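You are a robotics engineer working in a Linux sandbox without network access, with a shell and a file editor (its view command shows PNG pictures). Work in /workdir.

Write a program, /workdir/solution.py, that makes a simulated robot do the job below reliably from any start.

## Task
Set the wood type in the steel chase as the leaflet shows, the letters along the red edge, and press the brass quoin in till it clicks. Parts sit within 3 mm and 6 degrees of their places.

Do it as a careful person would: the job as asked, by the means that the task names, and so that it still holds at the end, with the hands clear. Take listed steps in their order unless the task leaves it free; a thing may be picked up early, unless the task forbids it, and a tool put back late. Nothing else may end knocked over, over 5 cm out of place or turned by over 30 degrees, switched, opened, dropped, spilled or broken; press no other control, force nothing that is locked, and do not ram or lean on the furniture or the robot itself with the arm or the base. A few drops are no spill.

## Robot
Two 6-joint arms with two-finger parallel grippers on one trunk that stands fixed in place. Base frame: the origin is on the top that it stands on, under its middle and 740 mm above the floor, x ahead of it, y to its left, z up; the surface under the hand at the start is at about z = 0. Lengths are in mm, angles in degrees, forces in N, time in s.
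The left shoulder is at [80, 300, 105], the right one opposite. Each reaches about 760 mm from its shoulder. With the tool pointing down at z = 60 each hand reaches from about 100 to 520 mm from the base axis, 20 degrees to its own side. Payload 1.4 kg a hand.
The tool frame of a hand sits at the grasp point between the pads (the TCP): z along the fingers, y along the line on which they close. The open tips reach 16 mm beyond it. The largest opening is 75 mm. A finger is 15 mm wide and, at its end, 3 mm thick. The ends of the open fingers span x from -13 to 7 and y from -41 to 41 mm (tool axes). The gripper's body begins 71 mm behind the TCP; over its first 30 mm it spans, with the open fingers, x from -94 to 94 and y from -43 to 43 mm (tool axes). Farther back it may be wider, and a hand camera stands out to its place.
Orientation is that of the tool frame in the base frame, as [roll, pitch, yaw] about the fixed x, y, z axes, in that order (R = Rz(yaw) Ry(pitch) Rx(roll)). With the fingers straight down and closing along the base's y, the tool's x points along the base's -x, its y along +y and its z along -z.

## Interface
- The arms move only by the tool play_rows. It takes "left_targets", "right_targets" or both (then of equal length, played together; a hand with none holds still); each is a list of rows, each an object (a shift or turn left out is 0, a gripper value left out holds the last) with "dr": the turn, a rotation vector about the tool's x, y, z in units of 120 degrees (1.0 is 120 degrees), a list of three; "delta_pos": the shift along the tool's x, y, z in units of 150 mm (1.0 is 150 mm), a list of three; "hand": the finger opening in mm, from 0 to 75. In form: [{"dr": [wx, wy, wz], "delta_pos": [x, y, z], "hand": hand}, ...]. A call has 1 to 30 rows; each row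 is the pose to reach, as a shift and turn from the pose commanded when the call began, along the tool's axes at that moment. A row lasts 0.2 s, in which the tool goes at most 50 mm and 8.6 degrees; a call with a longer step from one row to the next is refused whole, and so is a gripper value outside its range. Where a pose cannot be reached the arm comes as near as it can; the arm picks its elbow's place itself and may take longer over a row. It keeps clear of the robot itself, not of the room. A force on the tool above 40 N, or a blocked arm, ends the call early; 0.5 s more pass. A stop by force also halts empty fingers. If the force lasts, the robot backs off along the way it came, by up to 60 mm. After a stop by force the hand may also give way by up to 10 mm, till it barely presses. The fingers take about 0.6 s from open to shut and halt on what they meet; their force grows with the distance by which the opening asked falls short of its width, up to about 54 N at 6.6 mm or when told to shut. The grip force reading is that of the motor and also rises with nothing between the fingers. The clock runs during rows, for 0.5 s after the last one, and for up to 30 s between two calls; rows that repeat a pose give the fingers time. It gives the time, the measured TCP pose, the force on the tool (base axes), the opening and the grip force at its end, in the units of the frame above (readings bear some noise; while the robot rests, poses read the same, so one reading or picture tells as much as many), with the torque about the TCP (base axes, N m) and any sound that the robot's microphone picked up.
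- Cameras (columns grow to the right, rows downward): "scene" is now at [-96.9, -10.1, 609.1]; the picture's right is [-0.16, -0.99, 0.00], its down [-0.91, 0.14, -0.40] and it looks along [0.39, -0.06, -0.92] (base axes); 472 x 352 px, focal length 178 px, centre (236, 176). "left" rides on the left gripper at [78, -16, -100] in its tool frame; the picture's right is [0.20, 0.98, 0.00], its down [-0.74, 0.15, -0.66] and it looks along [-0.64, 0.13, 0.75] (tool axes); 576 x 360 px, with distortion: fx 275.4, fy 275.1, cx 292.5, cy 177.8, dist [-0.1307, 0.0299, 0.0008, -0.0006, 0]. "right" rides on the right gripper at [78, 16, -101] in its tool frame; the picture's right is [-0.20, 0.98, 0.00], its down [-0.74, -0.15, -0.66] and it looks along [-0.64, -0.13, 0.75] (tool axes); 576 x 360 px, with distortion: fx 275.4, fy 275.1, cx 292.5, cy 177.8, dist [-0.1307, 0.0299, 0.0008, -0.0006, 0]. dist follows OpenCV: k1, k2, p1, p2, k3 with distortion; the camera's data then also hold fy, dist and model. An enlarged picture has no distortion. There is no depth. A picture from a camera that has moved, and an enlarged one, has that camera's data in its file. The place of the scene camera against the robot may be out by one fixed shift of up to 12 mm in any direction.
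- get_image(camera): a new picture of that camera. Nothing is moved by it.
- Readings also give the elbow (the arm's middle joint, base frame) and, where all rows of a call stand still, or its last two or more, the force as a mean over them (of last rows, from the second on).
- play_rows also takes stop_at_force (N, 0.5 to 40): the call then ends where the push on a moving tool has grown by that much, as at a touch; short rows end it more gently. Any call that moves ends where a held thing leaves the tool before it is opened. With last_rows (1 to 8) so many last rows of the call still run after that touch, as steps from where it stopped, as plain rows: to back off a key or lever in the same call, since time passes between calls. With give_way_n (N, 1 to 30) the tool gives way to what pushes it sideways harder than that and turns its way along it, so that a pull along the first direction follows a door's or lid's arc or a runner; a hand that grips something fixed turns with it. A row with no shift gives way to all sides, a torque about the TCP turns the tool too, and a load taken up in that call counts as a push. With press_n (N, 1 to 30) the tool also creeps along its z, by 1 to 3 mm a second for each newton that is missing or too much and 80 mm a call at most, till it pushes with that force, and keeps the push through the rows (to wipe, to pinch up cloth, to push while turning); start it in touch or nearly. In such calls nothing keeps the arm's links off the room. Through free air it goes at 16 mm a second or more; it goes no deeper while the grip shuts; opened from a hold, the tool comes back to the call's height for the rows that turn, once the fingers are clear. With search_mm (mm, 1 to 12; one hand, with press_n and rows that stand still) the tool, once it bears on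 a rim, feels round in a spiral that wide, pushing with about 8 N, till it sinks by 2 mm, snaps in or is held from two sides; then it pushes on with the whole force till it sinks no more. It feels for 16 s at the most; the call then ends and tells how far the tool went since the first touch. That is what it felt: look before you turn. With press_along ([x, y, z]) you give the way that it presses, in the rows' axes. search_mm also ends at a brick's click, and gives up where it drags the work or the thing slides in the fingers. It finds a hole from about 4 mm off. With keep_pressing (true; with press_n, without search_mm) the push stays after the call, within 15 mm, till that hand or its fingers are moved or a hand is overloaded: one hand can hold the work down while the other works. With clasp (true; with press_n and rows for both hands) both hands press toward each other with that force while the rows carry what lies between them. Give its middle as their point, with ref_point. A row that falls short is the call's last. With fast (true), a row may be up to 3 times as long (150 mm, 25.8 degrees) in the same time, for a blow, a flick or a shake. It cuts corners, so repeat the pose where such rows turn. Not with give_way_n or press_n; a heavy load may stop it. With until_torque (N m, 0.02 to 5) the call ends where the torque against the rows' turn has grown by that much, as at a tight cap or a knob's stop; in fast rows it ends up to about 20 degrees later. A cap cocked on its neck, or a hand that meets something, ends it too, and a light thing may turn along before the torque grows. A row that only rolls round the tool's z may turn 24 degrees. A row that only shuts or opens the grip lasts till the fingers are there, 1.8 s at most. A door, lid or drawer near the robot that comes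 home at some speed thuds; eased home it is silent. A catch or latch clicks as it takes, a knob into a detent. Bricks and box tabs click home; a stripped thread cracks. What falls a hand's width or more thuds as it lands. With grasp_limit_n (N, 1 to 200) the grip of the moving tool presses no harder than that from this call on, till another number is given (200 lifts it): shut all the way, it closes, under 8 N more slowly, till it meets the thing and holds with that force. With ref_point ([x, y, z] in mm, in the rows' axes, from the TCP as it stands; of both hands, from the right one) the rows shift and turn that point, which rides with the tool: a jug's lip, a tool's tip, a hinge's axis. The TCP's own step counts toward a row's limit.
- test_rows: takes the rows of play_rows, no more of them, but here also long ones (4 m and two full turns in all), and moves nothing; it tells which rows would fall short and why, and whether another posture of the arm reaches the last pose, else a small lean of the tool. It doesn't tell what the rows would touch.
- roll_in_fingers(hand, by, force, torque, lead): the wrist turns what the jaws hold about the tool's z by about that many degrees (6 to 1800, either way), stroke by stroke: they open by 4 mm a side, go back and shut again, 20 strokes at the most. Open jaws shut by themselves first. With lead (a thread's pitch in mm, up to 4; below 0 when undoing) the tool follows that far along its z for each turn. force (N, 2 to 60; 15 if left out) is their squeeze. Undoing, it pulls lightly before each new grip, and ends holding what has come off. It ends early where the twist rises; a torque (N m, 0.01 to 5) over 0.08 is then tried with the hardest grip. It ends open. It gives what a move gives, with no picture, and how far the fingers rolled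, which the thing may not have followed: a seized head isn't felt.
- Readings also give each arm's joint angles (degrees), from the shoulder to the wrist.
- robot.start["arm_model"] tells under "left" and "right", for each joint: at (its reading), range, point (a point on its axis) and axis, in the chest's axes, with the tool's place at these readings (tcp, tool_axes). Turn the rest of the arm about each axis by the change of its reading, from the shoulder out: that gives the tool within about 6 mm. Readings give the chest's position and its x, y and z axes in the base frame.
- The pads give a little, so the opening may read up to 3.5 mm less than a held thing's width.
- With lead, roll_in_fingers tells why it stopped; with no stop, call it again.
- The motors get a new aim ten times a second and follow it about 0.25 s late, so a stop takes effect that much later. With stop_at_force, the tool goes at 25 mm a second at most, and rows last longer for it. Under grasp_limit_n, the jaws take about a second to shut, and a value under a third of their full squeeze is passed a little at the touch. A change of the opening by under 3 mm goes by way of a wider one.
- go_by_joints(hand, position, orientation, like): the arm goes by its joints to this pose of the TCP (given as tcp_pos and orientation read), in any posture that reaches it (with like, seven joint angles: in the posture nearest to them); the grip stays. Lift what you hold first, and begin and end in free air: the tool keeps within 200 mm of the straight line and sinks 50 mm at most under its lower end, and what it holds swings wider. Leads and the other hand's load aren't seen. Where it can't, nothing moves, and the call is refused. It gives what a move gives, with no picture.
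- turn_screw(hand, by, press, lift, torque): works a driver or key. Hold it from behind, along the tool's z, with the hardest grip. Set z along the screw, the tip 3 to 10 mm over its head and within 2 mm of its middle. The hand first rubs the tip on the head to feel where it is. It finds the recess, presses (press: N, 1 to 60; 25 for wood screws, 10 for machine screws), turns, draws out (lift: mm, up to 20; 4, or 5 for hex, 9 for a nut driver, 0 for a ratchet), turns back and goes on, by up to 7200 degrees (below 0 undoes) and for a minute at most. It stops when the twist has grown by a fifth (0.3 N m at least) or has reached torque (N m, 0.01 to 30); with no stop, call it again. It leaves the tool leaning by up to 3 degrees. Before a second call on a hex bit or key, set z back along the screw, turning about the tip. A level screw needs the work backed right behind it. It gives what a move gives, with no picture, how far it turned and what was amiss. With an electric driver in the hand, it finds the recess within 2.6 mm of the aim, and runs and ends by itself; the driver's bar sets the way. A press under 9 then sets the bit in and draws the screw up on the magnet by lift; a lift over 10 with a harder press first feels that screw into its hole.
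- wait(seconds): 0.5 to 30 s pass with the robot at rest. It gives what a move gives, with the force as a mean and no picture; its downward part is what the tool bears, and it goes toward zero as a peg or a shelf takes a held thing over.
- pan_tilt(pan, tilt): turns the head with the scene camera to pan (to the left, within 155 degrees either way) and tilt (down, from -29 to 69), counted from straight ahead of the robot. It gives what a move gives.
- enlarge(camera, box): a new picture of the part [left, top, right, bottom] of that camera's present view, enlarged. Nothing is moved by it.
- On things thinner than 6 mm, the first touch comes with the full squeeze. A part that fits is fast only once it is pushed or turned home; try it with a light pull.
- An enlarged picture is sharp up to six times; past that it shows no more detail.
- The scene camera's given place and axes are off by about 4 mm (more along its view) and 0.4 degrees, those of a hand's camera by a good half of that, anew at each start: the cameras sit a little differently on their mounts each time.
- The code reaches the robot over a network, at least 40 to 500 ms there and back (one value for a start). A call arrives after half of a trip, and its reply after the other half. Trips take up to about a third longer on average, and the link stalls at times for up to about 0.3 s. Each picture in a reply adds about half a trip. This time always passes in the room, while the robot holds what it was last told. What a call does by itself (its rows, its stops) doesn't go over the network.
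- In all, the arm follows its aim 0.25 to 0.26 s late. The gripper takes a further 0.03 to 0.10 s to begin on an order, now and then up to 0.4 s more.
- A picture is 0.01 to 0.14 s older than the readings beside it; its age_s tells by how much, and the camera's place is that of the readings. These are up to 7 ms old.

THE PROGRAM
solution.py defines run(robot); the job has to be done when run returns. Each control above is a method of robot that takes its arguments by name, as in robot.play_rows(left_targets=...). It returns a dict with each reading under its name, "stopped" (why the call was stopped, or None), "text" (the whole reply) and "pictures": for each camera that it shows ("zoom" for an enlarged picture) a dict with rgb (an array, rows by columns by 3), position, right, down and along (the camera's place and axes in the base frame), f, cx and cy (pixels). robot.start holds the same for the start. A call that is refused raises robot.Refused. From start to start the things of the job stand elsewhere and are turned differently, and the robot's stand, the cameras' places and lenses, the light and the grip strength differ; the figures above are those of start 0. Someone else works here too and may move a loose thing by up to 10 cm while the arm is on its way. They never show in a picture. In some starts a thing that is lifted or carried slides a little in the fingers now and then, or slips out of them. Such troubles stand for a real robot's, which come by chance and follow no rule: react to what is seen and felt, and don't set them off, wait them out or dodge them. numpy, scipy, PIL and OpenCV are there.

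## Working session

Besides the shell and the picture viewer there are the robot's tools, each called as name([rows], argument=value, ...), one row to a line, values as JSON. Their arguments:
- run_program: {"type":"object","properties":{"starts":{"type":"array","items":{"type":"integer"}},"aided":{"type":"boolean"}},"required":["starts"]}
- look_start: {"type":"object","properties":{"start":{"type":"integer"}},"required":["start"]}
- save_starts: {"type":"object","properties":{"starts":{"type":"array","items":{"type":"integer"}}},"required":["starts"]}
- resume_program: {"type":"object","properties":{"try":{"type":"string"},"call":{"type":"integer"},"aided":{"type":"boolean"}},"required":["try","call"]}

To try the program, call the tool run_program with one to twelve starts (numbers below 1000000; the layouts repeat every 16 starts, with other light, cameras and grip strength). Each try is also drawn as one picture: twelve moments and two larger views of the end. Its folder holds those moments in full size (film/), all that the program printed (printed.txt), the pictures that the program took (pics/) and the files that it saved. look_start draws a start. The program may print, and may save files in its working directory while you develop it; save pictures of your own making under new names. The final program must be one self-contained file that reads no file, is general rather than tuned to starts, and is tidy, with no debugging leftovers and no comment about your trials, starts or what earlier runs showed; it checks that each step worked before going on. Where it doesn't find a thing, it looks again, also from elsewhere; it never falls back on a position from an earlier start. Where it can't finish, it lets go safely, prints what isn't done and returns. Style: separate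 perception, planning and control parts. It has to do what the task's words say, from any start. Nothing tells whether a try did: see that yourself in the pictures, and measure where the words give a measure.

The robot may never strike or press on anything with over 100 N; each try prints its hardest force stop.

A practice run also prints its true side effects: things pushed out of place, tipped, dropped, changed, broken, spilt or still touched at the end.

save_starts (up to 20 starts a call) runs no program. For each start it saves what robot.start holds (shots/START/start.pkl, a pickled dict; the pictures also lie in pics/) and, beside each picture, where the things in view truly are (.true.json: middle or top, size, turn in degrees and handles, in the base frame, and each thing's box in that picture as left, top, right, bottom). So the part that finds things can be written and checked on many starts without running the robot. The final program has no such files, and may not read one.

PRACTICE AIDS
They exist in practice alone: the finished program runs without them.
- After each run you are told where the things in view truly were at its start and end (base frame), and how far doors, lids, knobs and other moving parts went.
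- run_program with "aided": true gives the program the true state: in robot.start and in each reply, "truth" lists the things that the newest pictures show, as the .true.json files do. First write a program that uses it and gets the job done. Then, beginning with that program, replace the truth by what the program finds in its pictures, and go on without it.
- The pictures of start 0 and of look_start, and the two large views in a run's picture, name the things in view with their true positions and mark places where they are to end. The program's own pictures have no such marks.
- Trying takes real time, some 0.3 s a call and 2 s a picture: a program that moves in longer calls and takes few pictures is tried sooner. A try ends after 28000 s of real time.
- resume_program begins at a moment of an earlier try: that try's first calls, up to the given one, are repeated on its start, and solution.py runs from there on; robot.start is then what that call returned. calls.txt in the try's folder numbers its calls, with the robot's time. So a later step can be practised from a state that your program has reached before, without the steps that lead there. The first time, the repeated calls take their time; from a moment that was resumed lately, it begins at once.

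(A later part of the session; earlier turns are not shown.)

```bash
cd /workdir && cat src/head* src/p0_geometry* src/p1_things* | cut -c1-220
```

```text
import itertools
import math
from collections import Counter
from contextlib import suppress
from dataclasses import dataclass, field, replace
from functools import cached_property, lru_cache, partial

import cv2
import numpy as np
from numpy.linalg import norm
from scipy.optimize import linprog
from scipy.spatial import cKDTree
from scipy.spatial.transform import Rotation
# ======================================================================================
# Geometry: poses are 4 x 4 matrices, lengths mm, angles degrees
# ======================================================================================

EX, EY, EZ = np.eye(3)
BALL = np.array([np.divide(way, norm(way)) for way in itertools.product((-1, 0, 1), repeat=3) if any(way)])
HALF_TURN = np.diag([-1.0, -1, 1, 1])


def pose_of(position=(0, 0, 0), rotation=None):
    pose = np.eye(4)
    pose[:3, 3] = position
    if rotation is not None:
        pose[:3, :3] = rotation
    return pose


def turn(vector):
    """Rotation matrix of a rotation vector in degrees."""
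    return cv2.Rodrigues(np.radians(np.asarray(vector, float)))[0]


def turn_vector(rotation):
    return Rotation.from_matrix(rotation).as_rotvec(degrees=True)


def inverse(pose):
    return pose_of(-pose[:3, :3].T @ pose[:3, 3], pose[:3, :3].T)


def apply(pose, points):
    return np.asarray(points, float) @ pose[:3, :3].T + pose[:3, 3]


def shifted(pose, shift):
    return pose_of(pose[:3, 3] + shift, pose[:3, :3])


def nudged(pose, step):
    """The pose shifted by step[:3] and turned about its own origin by step[3:], in outer axes."""
    return pose_of(pose[:3, 3] + step[:3], turn(step[3:]) @ pose[:3, :3])


def step_between(start, end):
    """The step that nudges start into end."""
    return np.r_[end[:3, 3] - start[:3, 3], turn_vector(end[:3, :3] @ start[:3, :3].T)]


def gap_between(start, end):
    """Distance and angle between two poses."""
    step = step_between(start, end)
    return norm(step[:3]), norm(step[3:])


def line(start, end, distance, angle):
    """Poses from start (left out) to end, at most that distance and angle apart."""
    step = step_between(start, end)
    count = math.ceil(max(norm(step[:3]) / distance, norm(step[3:]) / angle, 1))
    return [nudged(start, step * k / count) for k in range(1, count)] + [end]


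def unit(vectors):
    return vectors / np.maximum(norm(vectors, axis=-1, keepdims=True), 1e-9)


def angle_about(axis, start, end):
    """The turn about axis that brings start closest to end."""
    (a, b, c), (d, e, f), (g, h, i) = axis, start, end
    sine = a * (e * i - f * h) + b * (f * g - d * i) + c * (d * h - e * g)
    return math.degrees(math.atan2(sine, start @ end - (axis @ start) * (axis @ end)))


def turn_onto(start, end):
    """The least rotation that takes the direction start to the direction end."""
    axis = unit(np.cross(start, end))
    return turn(axis * angle_about(axis, start, end))


def upright(heading):
    """The tool's axes with the fingers down and its x at that heading."""
    return turn(EZ * heading) @ np.diag([1.0, -1, -1])


def raster(*ticks):
    return np.array(list(itertools.product(*ticks)), float)


def box_corners(low, high):
    return raster(*zip(low, high))


def spread(sizes):
    """Information matrix of independent errors of these sizes."""
    return np.diag(1 / np.square(np.asarray(sizes, float)))
# ======================================================================================
# The things of the job
# ======================================================================================
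# A thing's own frame has its origin under its middle. As it lies in the finished forme,
# x points to the robot's right, y to the red edge and z up.

GRID = 10.0                         # pitch of the lines on the mat
MAT_SIZE, MAT_TOP = np.array([300.0, 800.0]), 6.0
TABLE = (-20, -750), (500, 750)     # the area in which things are looked for
LEAFLET_GAP, LEAFLET_SLOPE = 18, 2.8    # the leaflet stands behind the mat and leans back
STAND = [((-60, -55, 0), (62, 55, 60)), ((-60, -35, 0), (42, 35, 700)),     # the camera's pole
         ((20, 195, 0), (100, 405, 4)), ((20, -405, 0), (100, -195, 4))]    # the arms' base plates
OPENING = np.array([121.0, 89.0])   # the inside of the chase
WALL, FLOOR = 12.0, 3.0             # heights of its bars and of its floor
RELIEF = 3.0                        # how far a glyph stands out of its block

# Outlines of the glyphs as seen on the blocks, in tenths of a mm
GLYPHS = {
    "O": "83,0 79,38 68,70 50,96 27,112 0,118 -27,112 -50,96 -68,70 -79,38 -83,0 -79,-38 -68,-70 -50,-96 "
         "-27,-112 0,-118 27,-112 50,-96 68,-70 79,-38 / 45,0 43,25 37,44 28,59 16,68 0,71 -16,68 -28,59 "
         "-37,44 -43,25 -45,0 -43,-25 -37,-44 -28,-59 -16,-68 0,-71 16,-68 28,-59 37,-44 43,-25",
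    "bat": "-156,-21 -156,-27 -132,-13 -122,-15 -113,-22 -102,-54 -80,-36 -63,-40 -58,-45 -46,-74 -31,-64 "
           "-17,-82 -5,-89 5,-89 12,-86 29,-66 33,-66 46,-74 58,-45 75,-36 80,-36 102,-54 112,-24 127,-13 "
           "156,-26 138,54 95,85 89,81 60,43 37,27 34,30 35,49 30,85 9,56 -9,56 -29,86 -35,48 -34,30 -36,28 "
           "-55,39 -89,83 -95,85 -138,54",
    "S": "-8,-120 -22,-117 -39,-110 -48,-102 -57,-91 -65,-76 -68,-66 -70,-52 -68,-31 -60,-12 -47,3 -29,14 7,31 "
         "18,39 23,49 22,61 12,74 1,75 -6,72 -12,67 -16,55 -19,51 -64,51 -62,76 -57,87 -42,105 -19,117 -5,120 "
         "11,120 22,118 36,112 48,104 61,89 67,75 70,58 69,32 65,20 58,9 49,-1 34,-10 -4,-27 -18,-38 -22,-48 "
         "-21,-61 -12,-72 3,-74 11,-72 17,-66 21,-58 25,-48 70,-48 70,-59 66,-74 55,-94 44,-106 34,-112 17,-118 "
         "7,-120",
    "Y": "94,118 44,117 4,27 0,23 -10,38 -45,116 -95,115 -25,-37 -23,-112 -21,-117 24,-116 24,-45 26,-36 "
         "96,115",
    "pumpkin": "-93,50 -107,43 -119,29 -130,2 -133,-25 -131,-45 -118,-78 -104,-92 -87,-97 -85,-94 -96,-66 -101,-31 "
               "-97,14 -85,45 -86,50 / 86,51 85,46 97,18 102,-20 99,-62 86,-95 92,-98 107,-91 124,-69 132,-43 "
               "133,-11 126,17 115,36 104,46 / -53,63 -68,54 -84,33 -93,1 -95,-24 -91,-59 -80,-88 -60,-106 -43,-110 "
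               "-31,-105 -29,-100 -41,-54 -42,-6 -38,24 -28,56 -37,62 / 45,64 37,62 29,56 37,28 42,-6 41,-61 31,-105"
               " 42,-110 52,-110 63,-105 73,-95 85,-72 92,-41 93,-7 85,27 74,48 62,59 / -3,69 -20,54 -29,33 -34,8 "
               "-36,-35 -31,-72 -23,-95 -10,-111 -5,-114 4,-114 16,-104 22,-93 33,-55 36,-27 33,15 26,40 14,61 5,68 "
               "/ -7,114 -14,88 -14,78 14,78 15,87 10,112 7,115",
    "word": "-174,-54 -180,-66 -191,-68 -194,-65 -179,-53 / 58,-51 58,-60 52,-67 46,-69 39,-65 42,-60 / -192,-22 "
            "-181,-36 -181,-40 -190,-50 -197,-52 -199,-50 -199,-37 -196,-25 / 39,-21 44,-23 53,-38 46,-48 36,-52 "
            "34,-50 34,-35 / -147,-7 -142,-5 -135,-9 -127,-17 -118,-33 -123,-34 -136,-25 -145,-16 / 66,36 65,26 "
            "71,20 82,19 87,23 87,30 81,37 69,38 / -52,40 -47,36 -44,25 -50,31 / -243,-38 -229,-57 -216,-63 "
            "-204,-76 -194,-80 -173,-78 -159,-63 -143,-74 -128,-79 -107,-77 -93,-63 -73,-74 -59,-73 -53,-69 "
            "-50,-63 -50,-51 -55,-34 -55,-26 -52,-23 -46,-24 -39,-32 -20,-72 -14,-77 -9,-77 -5,-73 2,-57 16,-63 "
            "27,-75 40,-80 60,-77 73,-63 91,-73 103,-75 115,-70 122,-56 133,-57 142,-53 146,-48 149,-48 171,-73 "
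            "179,-77 190,-77 196,-71 201,-60 216,-73 227,-76 239,-68 243,-55 236,-22 225,-7 217,-8 215,-11 "
            "226,-47 225,-59 219,-61 211,-53 195,-27 190,-12 181,-8 176,-15 181,-41 181,-60 177,-62 158,-39 "
            "150,-22 148,-8 143,-1 135,0 130,-6 135,-26 135,-41 131,-47 125,-47 117,-38 112,-23 101,-5 94,1 88,2 "
            "83,-2 83,-6 103,-48 103,-59 98,-63 92,-63 80,-54 69,-36 55,-25 41,-3 39,8 34,13 27,11 26,-6 17,-31 "
            "15,-49 11,-51 5,-47 -4,-33 -17,8 -38,52 -53,73 -63,79 -69,76 -72,68 -66,39 -47,5 -27,-15 -23,-28 "
            "-25,-30 -34,-18 -49,-6 -61,-5 -68,-8 -74,-16 -76,-27 -67,-57 -70,-63 -77,-62 -92,-47 -102,-26 "
            "-119,-6 -133,3 -144,6 -153,5 -160,0 -160,-19 -145,-37 -130,-45 -116,-48 -112,-52 -113,-62 -119,-67 "
            "-133,-67 -147,-59 -158,-48 -163,-37 -171,-32 -187,-13 -193,5 -200,13 -206,10 -206,-4 -216,-35 "
            "-217,-51 -223,-52 -238,-36",
    "K": "-84,116 -10,1 -88,-116 -33,-116 28,-28 36,-22 39,-42 41,-116 86,-117 88,-115 87,116 50,117 41,115 "
         "39,35 36,21 15,46 -33,116",
    "P": "-17,69 -8,73 18,73 26,70 28,16 25,13 -4,11 -13,13 -22,20 -28,34 -28,51 -25,60 / -34,112 -47,105 "
         "-59,94 -73,65 -75,33 -73,19 -66,2 -50,-17 -33,-27 -15,-32 24,-34 28,-38 31,-116 71,-117 74,-115 "
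         "75,-76 74,115 72,117 -10,117",
}


@dataclass
class Edges:
    """Points along the edges of a thing."""
    points: np.ndarray
    tangents: np.ndarray    # on a glyph, the ink lies to their left
    faces: np.ndarray       # normals of the two faces that meet there
    inked: np.ndarray       # whether they belong to the glyph

    @staticmethod
    def of_line(start, end, faces, inked, spacing):
        count = max(round(norm(end - start) / spacing), 1)
        points = start + np.outer((np.arange(count) + 0.5) / count, end - start)
        return Edges(points, np.tile(unit(end - start), (count, 1)), np.tile(faces, (count, 1, 1)),
                     np.full(count, inked))

    @staticmethod
    def of_bar(width, section, spacing):
        """A bar along x, whose cross-section has these corners (y, z), counter-clockwise."""
        corners = np.c_[np.zeros(len(section)), section]
        nexts, half = np.roll(corners, -1, 0), EX * width / 2
        faces = unit(np.cross(nexts - corners, EX))
        lines = []
        for start, end, face, before in zip(corners, nexts, faces, np.roll(faces, 1, 0)):
            lines.append(Edges.of_line(start - half, start + half, [face, before], False, spacing))
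            lines += [Edges.of_line(start + way * half, end + way * half, [face, way * EX], False, spacing) for way in (1, -1)]
        return Edges.joined(lines)

    @staticmethod
    def of_box(width, depth, height, spacing):
        return Edges.of_bar(width, np.array([[-0.5, 0], [0.5, 0], [0.5, 1], [-0.5, 1]]) * [depth, height], spacing)

    @staticmethod
    def joined(pieces):
        return Edges(*(np.concatenate(column) for column in zip(*(vars(piece).values() for piece in pieces))))

    def only(self, chosen):
        return Edges(*(column[chosen] for column in vars(self).values()))

    def at(self, pose):
        return Edges(apply(pose, self.points), self.tangents @ pose[:3, :3].T, self.faces @ pose[:3, :3].T, self.inked)

    def facing(self, eye):
        """How squarely each of the two faces is turned to the eye."""
        return (self.faces * unit(eye - self.points)[:, None]).sum(2)


class Kind:
    """A kind of thing: a box, which may bear a glyph."""

    def __init__(self, name, width, depth, height, reversible=False):
        self.name, self.width, self.depth, self.body = name, width, depth, height
        self.reversible = reversible        # the same after half a turn
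        self.outlines = [np.array([pair.split(",") for pair in outline.split()], float) / 10
                         for outline in GLYPHS[name].split("/")] if name in GLYPHS else []
        self.is_block = bool(self.outlines)
        self.height = height + RELIEF * self.is_block
        self.low = np.array([-width / 2, -depth / 2, 0])
        self.high = np.array([width / 2, depth / 2, self.height])
        self.middle = EZ * height / 2
        self.solids = [(self.low, np.r_[self.high[:2], height])]

    def ink(self, points):
        """Which points of the face (x, y) lie on the glyph."""
        within = [[cv2.pointPolygonTest(outline.astype(np.float32), (x, y), False) > 0 for x, y in points.tolist()]
                  for outline in self.outlines]
        return np.sum(within, 0) % 2 == 1

    @cached_property
    def edges(self):
        pieces = [Edges.of_box(self.width, self.depth, self.body, 2.5)]
        for outline in self.outlines:
            corners = np.c_[outline, np.full(len(outline), self.height)]
            line = Edges.joined([Edges.of_line(start, end, [EZ, EZ], True, 1.8)
                                 for start, end in zip(corners, np.roll(corners, -1, 0))])
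            if self.ink((line.points + 0.15 * np.cross(EZ, line.tangents))[:, :2]).mean() < 0.5:
                line.tangents = -line.tangents
            pieces.append(line)
        return Edges.joined(pieces)

    @cached_property
    def face(self):
        """A raster of points over the glyph's plane, and how much of each is ink."""
        x, y = np.meshgrid(*(np.arange(-half + 0.5, half, 0.25) for half in self.high[:2]))
        ink = self.ink(np.c_[x.ravel(), y.ravel()]).reshape(x.shape).astype(np.float32)
        points = np.dstack([x, y, np.full(x.shape, self.height)])
        return points[::2, ::2], cv2.GaussianBlur(ink, (0, 0), 1.2)[::2, ::2]


class Chase(Kind):
    """The steel frame; only the rims of its top face are sharp enough to go by."""

    def __init__(self, width, depth):
        super().__init__("chase", width, depth, WALL)
        (left, near, _), (right, far, _), (x, y) = self.low, self.high, OPENING / 2
        self.solids = [(np.array([a, b, 0]), np.array([c, d, WALL])) for a, b, c, d in (
            (left, near, -x, far), (x, near, right, far), (left, near, right, -y), (left, y, right, far))]
        self.solids.append((self.low, np.array([right, far, FLOOR])))

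    @cached_property
    def edges(self):
        height = WALL - 1.2     # below their bevels
        rims = Edges.joined([Edges.of_box(*sides, height, 4) for sides in ((self.width, self.depth), OPENING + 0.8)])
        return rims.only(rims.points[:, 2] > height - 0.1)


class Quoin(Kind):
    """A bar with a dark slit along its top, and a foot that tapers."""

    TAPER, FOOT = 5.5, 7.0

    @cached_property
    def edges(self):
        half = [(self.FOOT / 2, 0), (self.depth / 2, self.TAPER), (self.depth / 2, self.height)]
        return Edges.of_bar(self.width, half + [(-y, z) for y, z in half[::-1]], 2.5)


CHASE = Chase(147, 115)
Y, K, P, S = (Kind(name, width, 28, 20) for name, width in (("Y", 23), ("K", 21.5), ("P", 18.5), ("S", 17)))
O = Kind("O", 20, 28, 20, reversible=True)
BAT, WORD, PUMPKIN = (Kind(name, width, 30, 20) for name, width in (("bat", 36), ("word", 53), ("pumpkin", 31)))
STRIP = Kind("strip", 120, 8, 18, reversible=True)
QUOIN = Quoin("quoin", 120, 14, 20, reversible=True)

# The leaflet's forme, row by row from the red edge and from left to right
FORME = [[Y, K, O, O, P, S], [STRIP], [BAT, WORD, PUMPKIN], [STRIP], [QUOIN]]
PARTS = list(itertools.chain(*FORME))

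# The hand, in tool axes. A finger's cross-sections: z, how far back it reaches along x, its thickness
TIP = 16.0
FINGER = [(TIP, -5.5, 3.3), (-6, -27, 7.3), (-46, -62, 24), (-72, -62, 24)]
FINGER_FRONT = 6.8
APEX = np.array([5.5, 1.75, 15.3])      # the point of a closed finger, as its camera sees it
HAND_BODY = box_corners([-94, -52, -110], [12, 52, -68])


def hand_hulls(opening):
    """Convex pieces that make up the hand."""
    sections = [box_corners([back, opening / 2, z], [FINGER_FRONT, opening / 2 + thick, z]) for z, back, thick in FINGER]
    pieces = [np.vstack(sections[:2]), np.vstack(sections[1:])]
    return [piece * [1, side, 1] for piece in pieces for side in (1, -1)] + [HAND_BODY]
```

```bash
cd /workdir && cat src/p2_view.py src/p4_scene.py
```

```text
# ======================================================================================
# Perception: pictures, and where they were taken
# ======================================================================================

MAT_TONE = np.array([-0.4, 2.5, 0.0])


class View:
    """A picture with its lens and the pose of its camera."""

    def __init__(self, picture):
        self.rgb = picture["rgb"]
        self.size = np.array(self.rgb.shape[1::-1])
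        self.focal = np.array([picture["f"], picture.get("fy", picture["f"])])
        self.centre = np.array([picture["cx"], picture["cy"]]) - 0.5
        self.distortion = np.array(picture.get("dist", np.zeros(5)), float)
        axes = np.array([picture["right"], picture["down"], picture["along"]], float).T
        self.pose = pose_of(picture["position"], Rotation.from_matrix(axes).as_matrix())
        self.clear = np.pad(np.ones(self.size[::-1] - 4, bool), 2)

    @property
    def eye(self):
        return self.pose[:3, 3]

    def _bend(self, flat):
        k1, k2, p1, p2, k3 = self.distortion
        x, y = flat[..., 0], flat[..., 1]
        r2 = np.minimum(x * x + y * y, 3)
        gain = r2 * (k1 + r2 * (k2 + r2 * k3))
        return np.stack([x * gain + 2 * p1 * x * y + p2 * (r2 + 2 * x * x),
                         y * gain + 2 * p2 * x * y + p1 * (r2 + 2 * y * y)], -1)

    def project(self, points):
        local = (np.asarray(points, float) - self.eye) @ self.pose[:3, :3]
        flat = local[..., :2] / np.maximum(local[..., 2:], 1)
        if self.distortion.any():
            flat = flat + self._bend(flat)
        return flat * self.focal + self.centre

    def rays(self, pixels):
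        """Directions of pixels in the camera's own axes."""
        bent = flat = (np.asarray(pixels, float) - self.centre) / self.focal
        for _ in range(10 if self.distortion.any() else 0):
            flat = bent - self._bend(flat)
        return np.concatenate([flat, np.ones_like(flat[..., :1])], -1)

    def on_level(self, pixels, height):
        """Where the rays of pixels meet the level plane at that height."""
        rays = self.rays(pixels) @ self.pose[:3, :3].T
        return self.eye + rays * (height - self.eye[2]) / np.minimum(rays[..., 2:], -1e-3)

    def shows(self, pixels):
        """Which pixels lie in the picture and aren't hidden by the robot."""
        columns, rows = np.moveaxis(np.clip(np.round(pixels), 0, self.size - 1).astype(int), -1, 0)
        return self.clear[rows, columns]

    def hide(self, points):
        """Marks the hull of these points as blocked from sight."""
        corners = np.clip(self.project(points), -9000, 9000).astype(np.int32)
        self.clear = cv2.fillConvexPoly(self.clear.astype(np.uint8), cv2.convexHull(corners), 0) > 0

    def scale(self, point):
        """Pixels per mm at that point."""
        return self.focal[0] / max((point - self.eye) @ self.pose[:3, 2], 1)

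    @cached_property
    def colours(self):
        return cv2.GaussianBlur(self.rgb.astype(np.float32), (0, 0), 0.7)

    @cached_property
    def raw_tones(self):
        return np.log(self.colours + 15) @ np.float32([[1, 0.17, 0.5], [0, 0.17, -1], [-1, 0.17, 0.5]])

    @cached_property
    def cast(self):
        """The colour cast, as judged by the mat."""
        few = self.raw_tones[::3, ::3].reshape(-1, 3)
        cool = few[(few[:, 0] < -0.12) & (few[:, 1] > 2.1)]
        return np.float32((np.median(cool, 0) - MAT_TONE) * [1, 0, 1]) if len(cool) > 0.02 * len(few) else 0

    @cached_property
    def tones(self):
        """Warmth, lightness and purpleness."""
        return self.raw_tones - self.cast

    @cached_property
    def blue(self):
        return is_blue(self.tones)


def match_exposure(tiles, whole):
    """Gives enlarged parts of a picture the exposure of the whole."""
    for tile in tiles:
        small = cv2.resize(tile.rgb, (40, 30), interpolation=cv2.INTER_AREA)
        pixels = (np.dstack(np.meshgrid(np.arange(40), np.arange(30))) + 0.5) * tile.size / [40, 30]
        wanted = sample(whole.colours, tile.rays(pixels)[..., :2] * whole.focal + whole.centre)
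        fair = np.maximum(small, wanted).max(2) < 235
        if fair.sum() > 20:
            tile.rgb = tile.rgb * np.float32(wanted[fair].mean(0) / small[fair].mean(0))


def top_view(views, low, high, height, scale):
    """Views from one eye, pieced together as a picture of the level area from low to high."""
    eye = views[0].eye
    columns, rows = ((np.array(high) - low)[::-1] * scale).astype(int)
    top = View({"rgb": np.zeros((rows, columns, 3), np.float32), "f": (eye[2] - height) * scale,
                "cx": (high[1] - eye[1]) * scale, "cy": (high[0] - eye[0]) * scale,
                "position": eye, "right": -EY, "down": -EX, "along": -EZ})
    ground = top.on_level(np.dstack(np.meshgrid(np.arange(columns), np.arange(rows))), height)
    shown = np.zeros((rows, columns), bool)
    for view in views:
        corners = view.size * box_corners([0, 0], [1, 1])
        reached = np.clip(top.project(view.on_level(corners, height)), 0, top.size).astype(int)
        (left, upper), (right, lower) = (reached.min(0), reached.max(0)) if len(views) > 1 else ((0, 0), top.size)
        if left < right and upper < lower:
            area = np.s_[upper:lower, left:right]
            pixels = view.project(ground[area])
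            taken = view.shows(pixels)
            painted = taken | ~shown[area] & ((pixels >= 0) & (pixels < view.size)).all(2)
            top.rgb[area][painted] = sample(view.rgb, pixels)[painted]
            shown[area] |= taken
    top.clear &= shown
    return top


def sample(image, pixels):
    """The image's values at these (rows x columns x 2) pixel positions."""
    pixels = np.asarray(pixels, np.float32)
    return cv2.remap(image, pixels[..., 0], pixels[..., 1], cv2.INTER_LINEAR,
                     borderMode=cv2.BORDER_REPLICATE)


def is_blue(tones):
    return tones[..., 0] < MAT_TONE[0] / 2


def finger_point(view, y):
    """The point of the finger that ends near this y, in a view that is posed in tool axes."""
    ys, zs = np.arange(y - 12, y + 12, 0.1), np.arange(2, 32, 0.1)
    pixels = view.project(np.stack(np.broadcast_arrays(APEX[0], ys[None], zs[:, None]), -1))
    light = sample(view.colours[..., 2], pixels)
    dark = light < (np.percentile(light, 2) + np.median(light[-80:])) / 2
    if not dark[0].any():
        return None
    patches = cv2.connectedComponents(np.uint8(dark))[1]
    finger = patches == np.bincount(patches[0][dark[0]]).argmax()
    last = np.flatnonzero(np.r_[99, finger.sum(1)] > 12)[-1] - 1
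    if last < 30 or finger[last - 20].sum() > 75 or is_blue(sample(view.tones, pixels))[last + 5:].mean() < 0.9:
        return None
    return np.array([APEX[0], ys[np.nonzero(finger[last - 6:last])[1]].mean(), zs[last]])


def mount_from_fingers(view, opening):
    """The camera's pose in the tool frame, shifted till the open fingers show where they are."""
    apart = opening + 2 * APEX[1]
    points = [finger_point(view, side * apart / 2) for side in (-1, 1)]
    if any(point is None for point in points):
        return None
    rays = unit(np.array(points) - view.eye)
    lengths, misfit, _, _ = np.linalg.lstsq(rays.T * [-1, 1], apart * EY, rcond=None)
    shift = APEX * [1, 0, 1] - view.eye - lengths @ rays / 2
    return shifted(view.pose, shift) if misfit[0] < 1.5 and norm(shift) < 10 else None


def grid_lines(view):
    """Rays to points on the mat's light lines, and the planes through the eye that hold them."""
    image = cv2.GaussianBlur(view.rgb.astype(np.float32), (0, 0), 1.0)
    on_mat = cv2.erode((view.blue & view.clear).astype(np.uint8), np.ones((7, 7)), borderValue=0) > 0
    grey = np.log(image.mean(2) + 5)
    gx, gy, gxx, gyy, gxy = (cv2.Sobel(grey, cv2.CV_32F, dx, dy, scale=2 ** (dx + dy) / 16)
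                             for dx, dy in ((1, 0), (0, 1), (2, 0), (0, 2), (1, 1)))
    root = np.hypot((gxx - gyy) / 2, gxy)
    across, along = (gxx + gyy) / 2 - root, (gxx + gyy) / 2 + root
    angle = np.arctan2(cv2.GaussianBlur(-gxy, (0, 0), 1.5), cv2.GaussianBlur((gyy - gxx) / 2, (0, 0), 1.5)) / 2
    offset = -(gx * np.cos(angle) + gy * np.sin(angle)) / np.minimum(across, -1e-6)
    found = on_mat & (across < -0.006) & (np.abs(offset) < 0.6) & (np.abs(along) < -0.5 * across)
    normals = np.stack([np.cos(angle[found]), np.sin(angle[found])], 1)
    pixels = np.argwhere(found)[:, ::-1] + offset[found][:, None] * normals
    if len(pixels) < 50:
        return np.zeros((0, 3)), np.zeros((0, 3))
    tangents, tree = normals[:, ::-1] * [-1, 1], cKDTree(pixels)
    for span in (4, 9):
        (miss_a, a), (miss_b, b) = tree.query(pixels + span * tangents), tree.query(pixels - span * tangents)
        met = np.maximum(miss_a, miss_b) < 1.3
        tangents = np.where(met[:, None], unit(pixels[a] - pixels[b]), tangents)
    rays = view.rays(pixels[met])
    return rays, unit(np.cross(rays, view.rays((pixels + tangents)[met])))


def square_to_grid(rotation, planes):
    """Turns the camera till the lines run along the axes; tells for each line the axis it crosses."""
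    for tolerance in (0.15, 0.1, 0.07, 0.05, 0.03, 0.02, 0.02, 0.02):
        normals = planes @ rotation.T
        crosses = (np.abs(normals[:, 1]) > np.abs(normals[:, 0])).astype(int)
        directions = np.eye(3)[1 - crosses]
        misfit = (normals * directions).sum(1)
        slope = np.cross(normals, directions)
        weighted = slope.T / (1 + (misfit / tolerance) ** 2) ** 2
        rotation = turn(np.degrees(-np.linalg.solve(weighted @ slope + 0.05 * np.eye(3), weighted @ misfit))) @ rotation
    return rotation, crosses, np.abs(misfit) < 0.08


def grid_guesses(rotation, eye, rays, crosses):
    """Camera poses near this one at which the lines fall into step with the grid, best first."""
    few = slice(None, None, len(rays) // 500 + 1)
    rays, crosses = rays[few], crosses[few]
    heights = eye[2] + np.arange(-18, 18.1, 0.4)
    guesses = []
    for lean in itertools.product((-0.5, 0, 0.5), repeat=2):
        leaned = turn(np.r_[lean, 0] * min(1, 200 / eye[2])) @ rotation
        flat = rays @ leaned.T
        flat = flat[:, :2] / -flat[:, 2:]
        weight = np.exp(-((flat - np.median(flat, 0)) ** 2).sum(1) / 0.6)
        beat = np.stack([np.exp(2j * np.pi / GRID * np.outer(heights, flat[crosses == k, k]).astype(np.float32))
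                         @ weight[crosses == k] for k in (0, 1)], 1)
        best = np.abs(beat).sum(1).argmax()
        position = np.r_[-np.angle(beat[best]) * GRID / (2 * np.pi), heights[best]]
        guesses.append((np.abs(beat[best]).sum(), pose_of(position, leaned)))
    return [pose for _, pose in sorted(guesses, key=lambda guess: -guess[0])]


def lock_to_grid(camera, rays, crosses, focal):
    """Refines a camera pose on the grid; gives it with its information and the share of lines met."""
    axes = np.eye(3)[crosses]
    for tolerance in (3, 2, 1.5, 1, 0.7, 0.5, 0.4, 0.4):
        world = rays @ camera[:3, :3].T
        reach = (world * axes).sum(1) / -world[:, 2]
        gradient = camera[2, 3] * (axes + reach[:, None] * EZ) / -world[:, 2:]
        mm_per_pixel = norm(gradient, axis=1) / focal
        misfit = ((camera[crosses, 3] + camera[2, 3] * reach + GRID / 2) % GRID - GRID / 2) / mm_per_pixel
        slope = np.c_[axes[:, :2], reach, np.radians(np.cross(world, gradient))] / mm_per_pixel[:, None]
        weighted = slope.T / (1 + (misfit / tolerance) ** 2) ** 2
        information = weighted @ slope + 1e-3 * np.eye(6)
        camera = nudged(camera, -np.linalg.solve(information, weighted @ misfit))
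    share = min(np.mean(np.abs(misfit[crosses == k]) < 0.8) for k in (0, 1))
    return camera, information, share


def locate_on_grid(views, grid):
    """The true pose of the camera that took these views, to the nearest grid cell of its given
    pose; None where too little of the mat shows. grid is the frame of a crossing of lines."""
    rays, planes = (np.vstack(each) for each in zip(*map(grid_lines, views)))
    given = inverse(grid) @ views[0].pose
    below = (rays @ given[:3, :3].T)[:, 2] < -0.4 * norm(rays, axis=1)
    few = slice(None, None, int(below.sum()) // 12000 + 1)
    rays, planes = rays[below][few], planes[below][few]
    if len(rays) < 400:
        return None
    rotation, crosses, straight = square_to_grid(given[:3, :3], planes)
    rays, crosses = rays[straight], crosses[straight]
    if min(np.sum(crosses == 0), np.sum(crosses == 1)) < 120:
        return None
    for guess in grid_guesses(rotation, given[:3, 3], rays, crosses)[:4]:
        camera, information, share = lock_to_grid(guess, rays, crosses, views[0].focal[0])
        if share > 0.8 and np.linalg.inv(information)[2, 2] < 0.5 ** 2:
            middle = np.median(rays, 0)
            spots = [pose[:3, 3] - pose[:3, :3] @ middle * pose[2, 3] / (pose[2, :3] @ middle)
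                     for pose in (given, camera)]
            return grid @ shifted(camera, np.round((spots[0] - spots[1]) / GRID) * GRID)
    return None


@dataclass
class Mat:
    """The cutting mat; its pose is that of the middle of its top, where two lines cross."""
    pose: np.ndarray

    def inset(self, points):
        """How far inside the mat's border points lie."""
        return (MAT_SIZE / 2 - np.abs(apply(inverse(self.pose), points)[..., :2])).min(-1)

    @property
    def corners(self):
        return apply(self.pose, box_corners([*-MAT_SIZE / 2, 0], [*MAT_SIZE / 2, 0]))

    def borders_near(self, point, reach):
        """The outward directions of the borders within reach of a point."""
        local = apply(inverse(self.pose), point)
        inset = MAT_SIZE / 2 - np.abs(local[:2])
        return [self.pose[:3, k] * np.sign(local[k]) for k in (0, 1) if abs(inset[k]) < reach and inset.min() > -reach]


def sight_mat(whole):
    """Roughly the pose of the mat in a whole picture of the table; None where it doesn't show."""
    rough = top_view([whole], *TABLE, MAT_TOP, 0.25)
    blue = cv2.morphologyEx((rough.blue & rough.clear).astype(np.uint8), cv2.MORPH_OPEN, np.ones((7, 7)))
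    if blue.sum() < 2000:
        return None
    spots = rough.on_level(np.argwhere(blue)[:, ::-1], MAT_TOP)
    middle, _, angle = cv2.minAreaRect(spots[:, :2].astype(np.float32))
    return pose_of([*middle, MAT_TOP], turn(EZ * ((angle + 45) % 90 - 45)))


def find_mat(whole, tiles, grid):
    """The mat that was sighted at the pose grid, from a whole picture and its enlarged tiles.
    These views get their true pose."""
    camera = locate_on_grid(tiles, grid)
    if camera is None:
        return None
    central = whole.project(grid[:3, 3])
    whole.pose = camera
    drift = grid[:3, 3] - whole.on_level(central, MAT_TOP)
    grid, camera = shifted(grid, drift), shifted(camera, drift)
    for view in (whole, *tiles):
        view.pose = camera
    fine = top_view(tiles, *TABLE, MAT_TOP, 0.5)
    cells = np.dstack(np.meshgrid(np.arange(-30, 30) + 0.5, np.arange(-65, 65) + 0.5, [0], indexing="ij"))
    pixels = fine.project(apply(grid, GRID * cells))
    votes = (np.where(is_blue(sample(fine.tones, pixels)), 1, -0.3) * fine.shows(pixels)).astype(np.float32)
    cover = cv2.matchTemplate(votes, np.ones((MAT_SIZE / GRID).astype(int), np.float32), cv2.TM_CCORR)
    corner = GRID * (cells[np.unravel_index(cover.argmax(), cover.shape)][:2] - 0.5)
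    return Mat(grid @ pose_of([*(corner + MAT_SIZE / 2), 0]))
@dataclass
class Scene:
    """All that is known of the table."""
    mat: Mat
    chase: Thing = None
    loose: list = field(default_factory=list)       # parts that lie about
    placed: list = field(default_factory=list)      # parts that are set, in the forme's order

    @property
    def things(self):
        return [self.chase, *self.loose, *self.placed] if self.chase else self.loose

    @property
    def ground(self):
        return Ground(self.mat, [self.chase, *self.placed] if self.chase else [])

    @property
    def leaflet_foot(self):
        return self.mat.pose[0, 3] + MAT_SIZE[0] / 2 + LEAFLET_GAP

    @property
    def unset_kinds(self):
        return list(dict.fromkeys(PARTS[len(self.placed):]))

    @property
    def missing(self):
        """The kinds of the parts that are neither set nor known to lie anywhere."""
        return list((Counter(PARTS) - Counter(part.kind for part in self.loose + self.placed)).elements())

    @property
    def doubtful(self):
        """The loose parts that matched poorly, seem to have fallen over, or are more than there are of their kind."""
        surplus = Counter(part.kind for part in self.loose + self.placed) - Counter(PARTS)
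        return [part for part in self.loose if not part.is_sure or part.tilt > 45 or part.kind in surplus]

    def around(self, thing):
        return [other for other in self.things if other is not thing]

    def admits(self, part):
        """Whether a sighting is good enough to go by, and isn't of a thing already known."""
        return part.score > 0.4 and all(other.distance(part.middle) > 1 for other in self.things)

    def is_in_chase(self, part):
        corners = apply(inverse(self.chase.pose), part.kind.edges.at(part.pose).points)
        return (np.abs(corners[:, :2]) < CHASE.high[:2] - 3).all(1).any()

    def move_chase(self, chase):
        """Takes in a new pose of the chase; the type in it goes along."""
        for part in self.placed:
            part.pose = chase.pose @ inverse(self.chase.pose) @ part.pose
        self.chase = chase

    def review(self, top, view):
        """Forgets the parts that have left this view, judges the doubtful ones anew where it is as near as
        their last one, and finds those that are new in it."""
        self.loose = [part for part in self.loose if not is_gone(view, part, self.around(part))]
        finder = Finder(top, self.ground)
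        for part in self.doubtful:
            if norm(part.middle - view.eye) < 1.1 * part.range and is_in_plain_view(view, part) and is_in_plain_view(top, part):
                self.loose.remove(part)
                seen = identify(finder, view, part.middle, self, part)
                trace('rejudge', part.kind.name, round(part.score, 2), round(part.tilt), '->', seen.kind.name, round(seen.score, 2), seen.middle.round(), round(seen.tilt))
                if self.admits(seen):
                    self.loose.append(seen)
        find_parts(finder, view, self)

    def take_in(self, top):
        """The same for a wide top view, in which the chase is looked for too."""
        chase = find_chase(top)
        if chase and (not self.chase or np.greater(gap_between(chase.pose, self.chase.pose), (4, 3)).any()):
            self.move_chase(chase)
        if self.chase:
            self.review(top, top)


def anchor(view, scene, expected, doubt):
    """Shifts a located view by whole grid cells till the scene shows where it is known to be, weighed
    against the expected place of its eye and that one's covariance. Tells whether it is beyond doubt."""
    if np.trace(doubt) < 2.5 ** 2 and norm((view.eye - expected)[:2]) < 3.5:
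        return True
    cells, scale = 5, 0.5
    middle = view.on_level(view.size * [0.5, 0.35], MAT_TOP)[:2].clip(view.eye[:2] - 200, view.eye[:2] + 200)
    top = top_view([view], middle - 160, middle + 160, MAT_TOP, scale)
    step = round(GRID * scale)
    drawn = np.full(top.size[::-1] + 2 * cells * step, -1, np.float32)
    outlines = [(scene.mat.corners, 1)]
    for points, value in outlines + [(thing.corners, -1) for thing in scene.things]:
        pixels = np.round(top.project(points)).astype(np.int32) + cells * step
        cv2.fillConvexPoly(drawn, cv2.convexHull(pixels), value)
    seen = np.float32(np.where(top.blue, 1, -1) * top.clear)
    agreement = cv2.matchTemplate(drawn, seen, cv2.TM_CCORR)[::step, ::step].ravel()
    shifts = GRID * np.array(list(itertools.product(range(cells, -cells - 1, -1), repeat=2))) @ scene.mat.pose[:3, :2].T
    misses = (view.eye + shifts - expected)[:, :2]
    surprise = ((misses @ np.linalg.inv(2 * doubt + 4 * np.eye(2))) * misses).sum(1)
    merits = agreement / 40 - surprise / 2
    view.pose = shifted(view.pose, shifts[merits.argmax()])
    return np.diff(np.sort(merits)[-2:])[0] > 4
```

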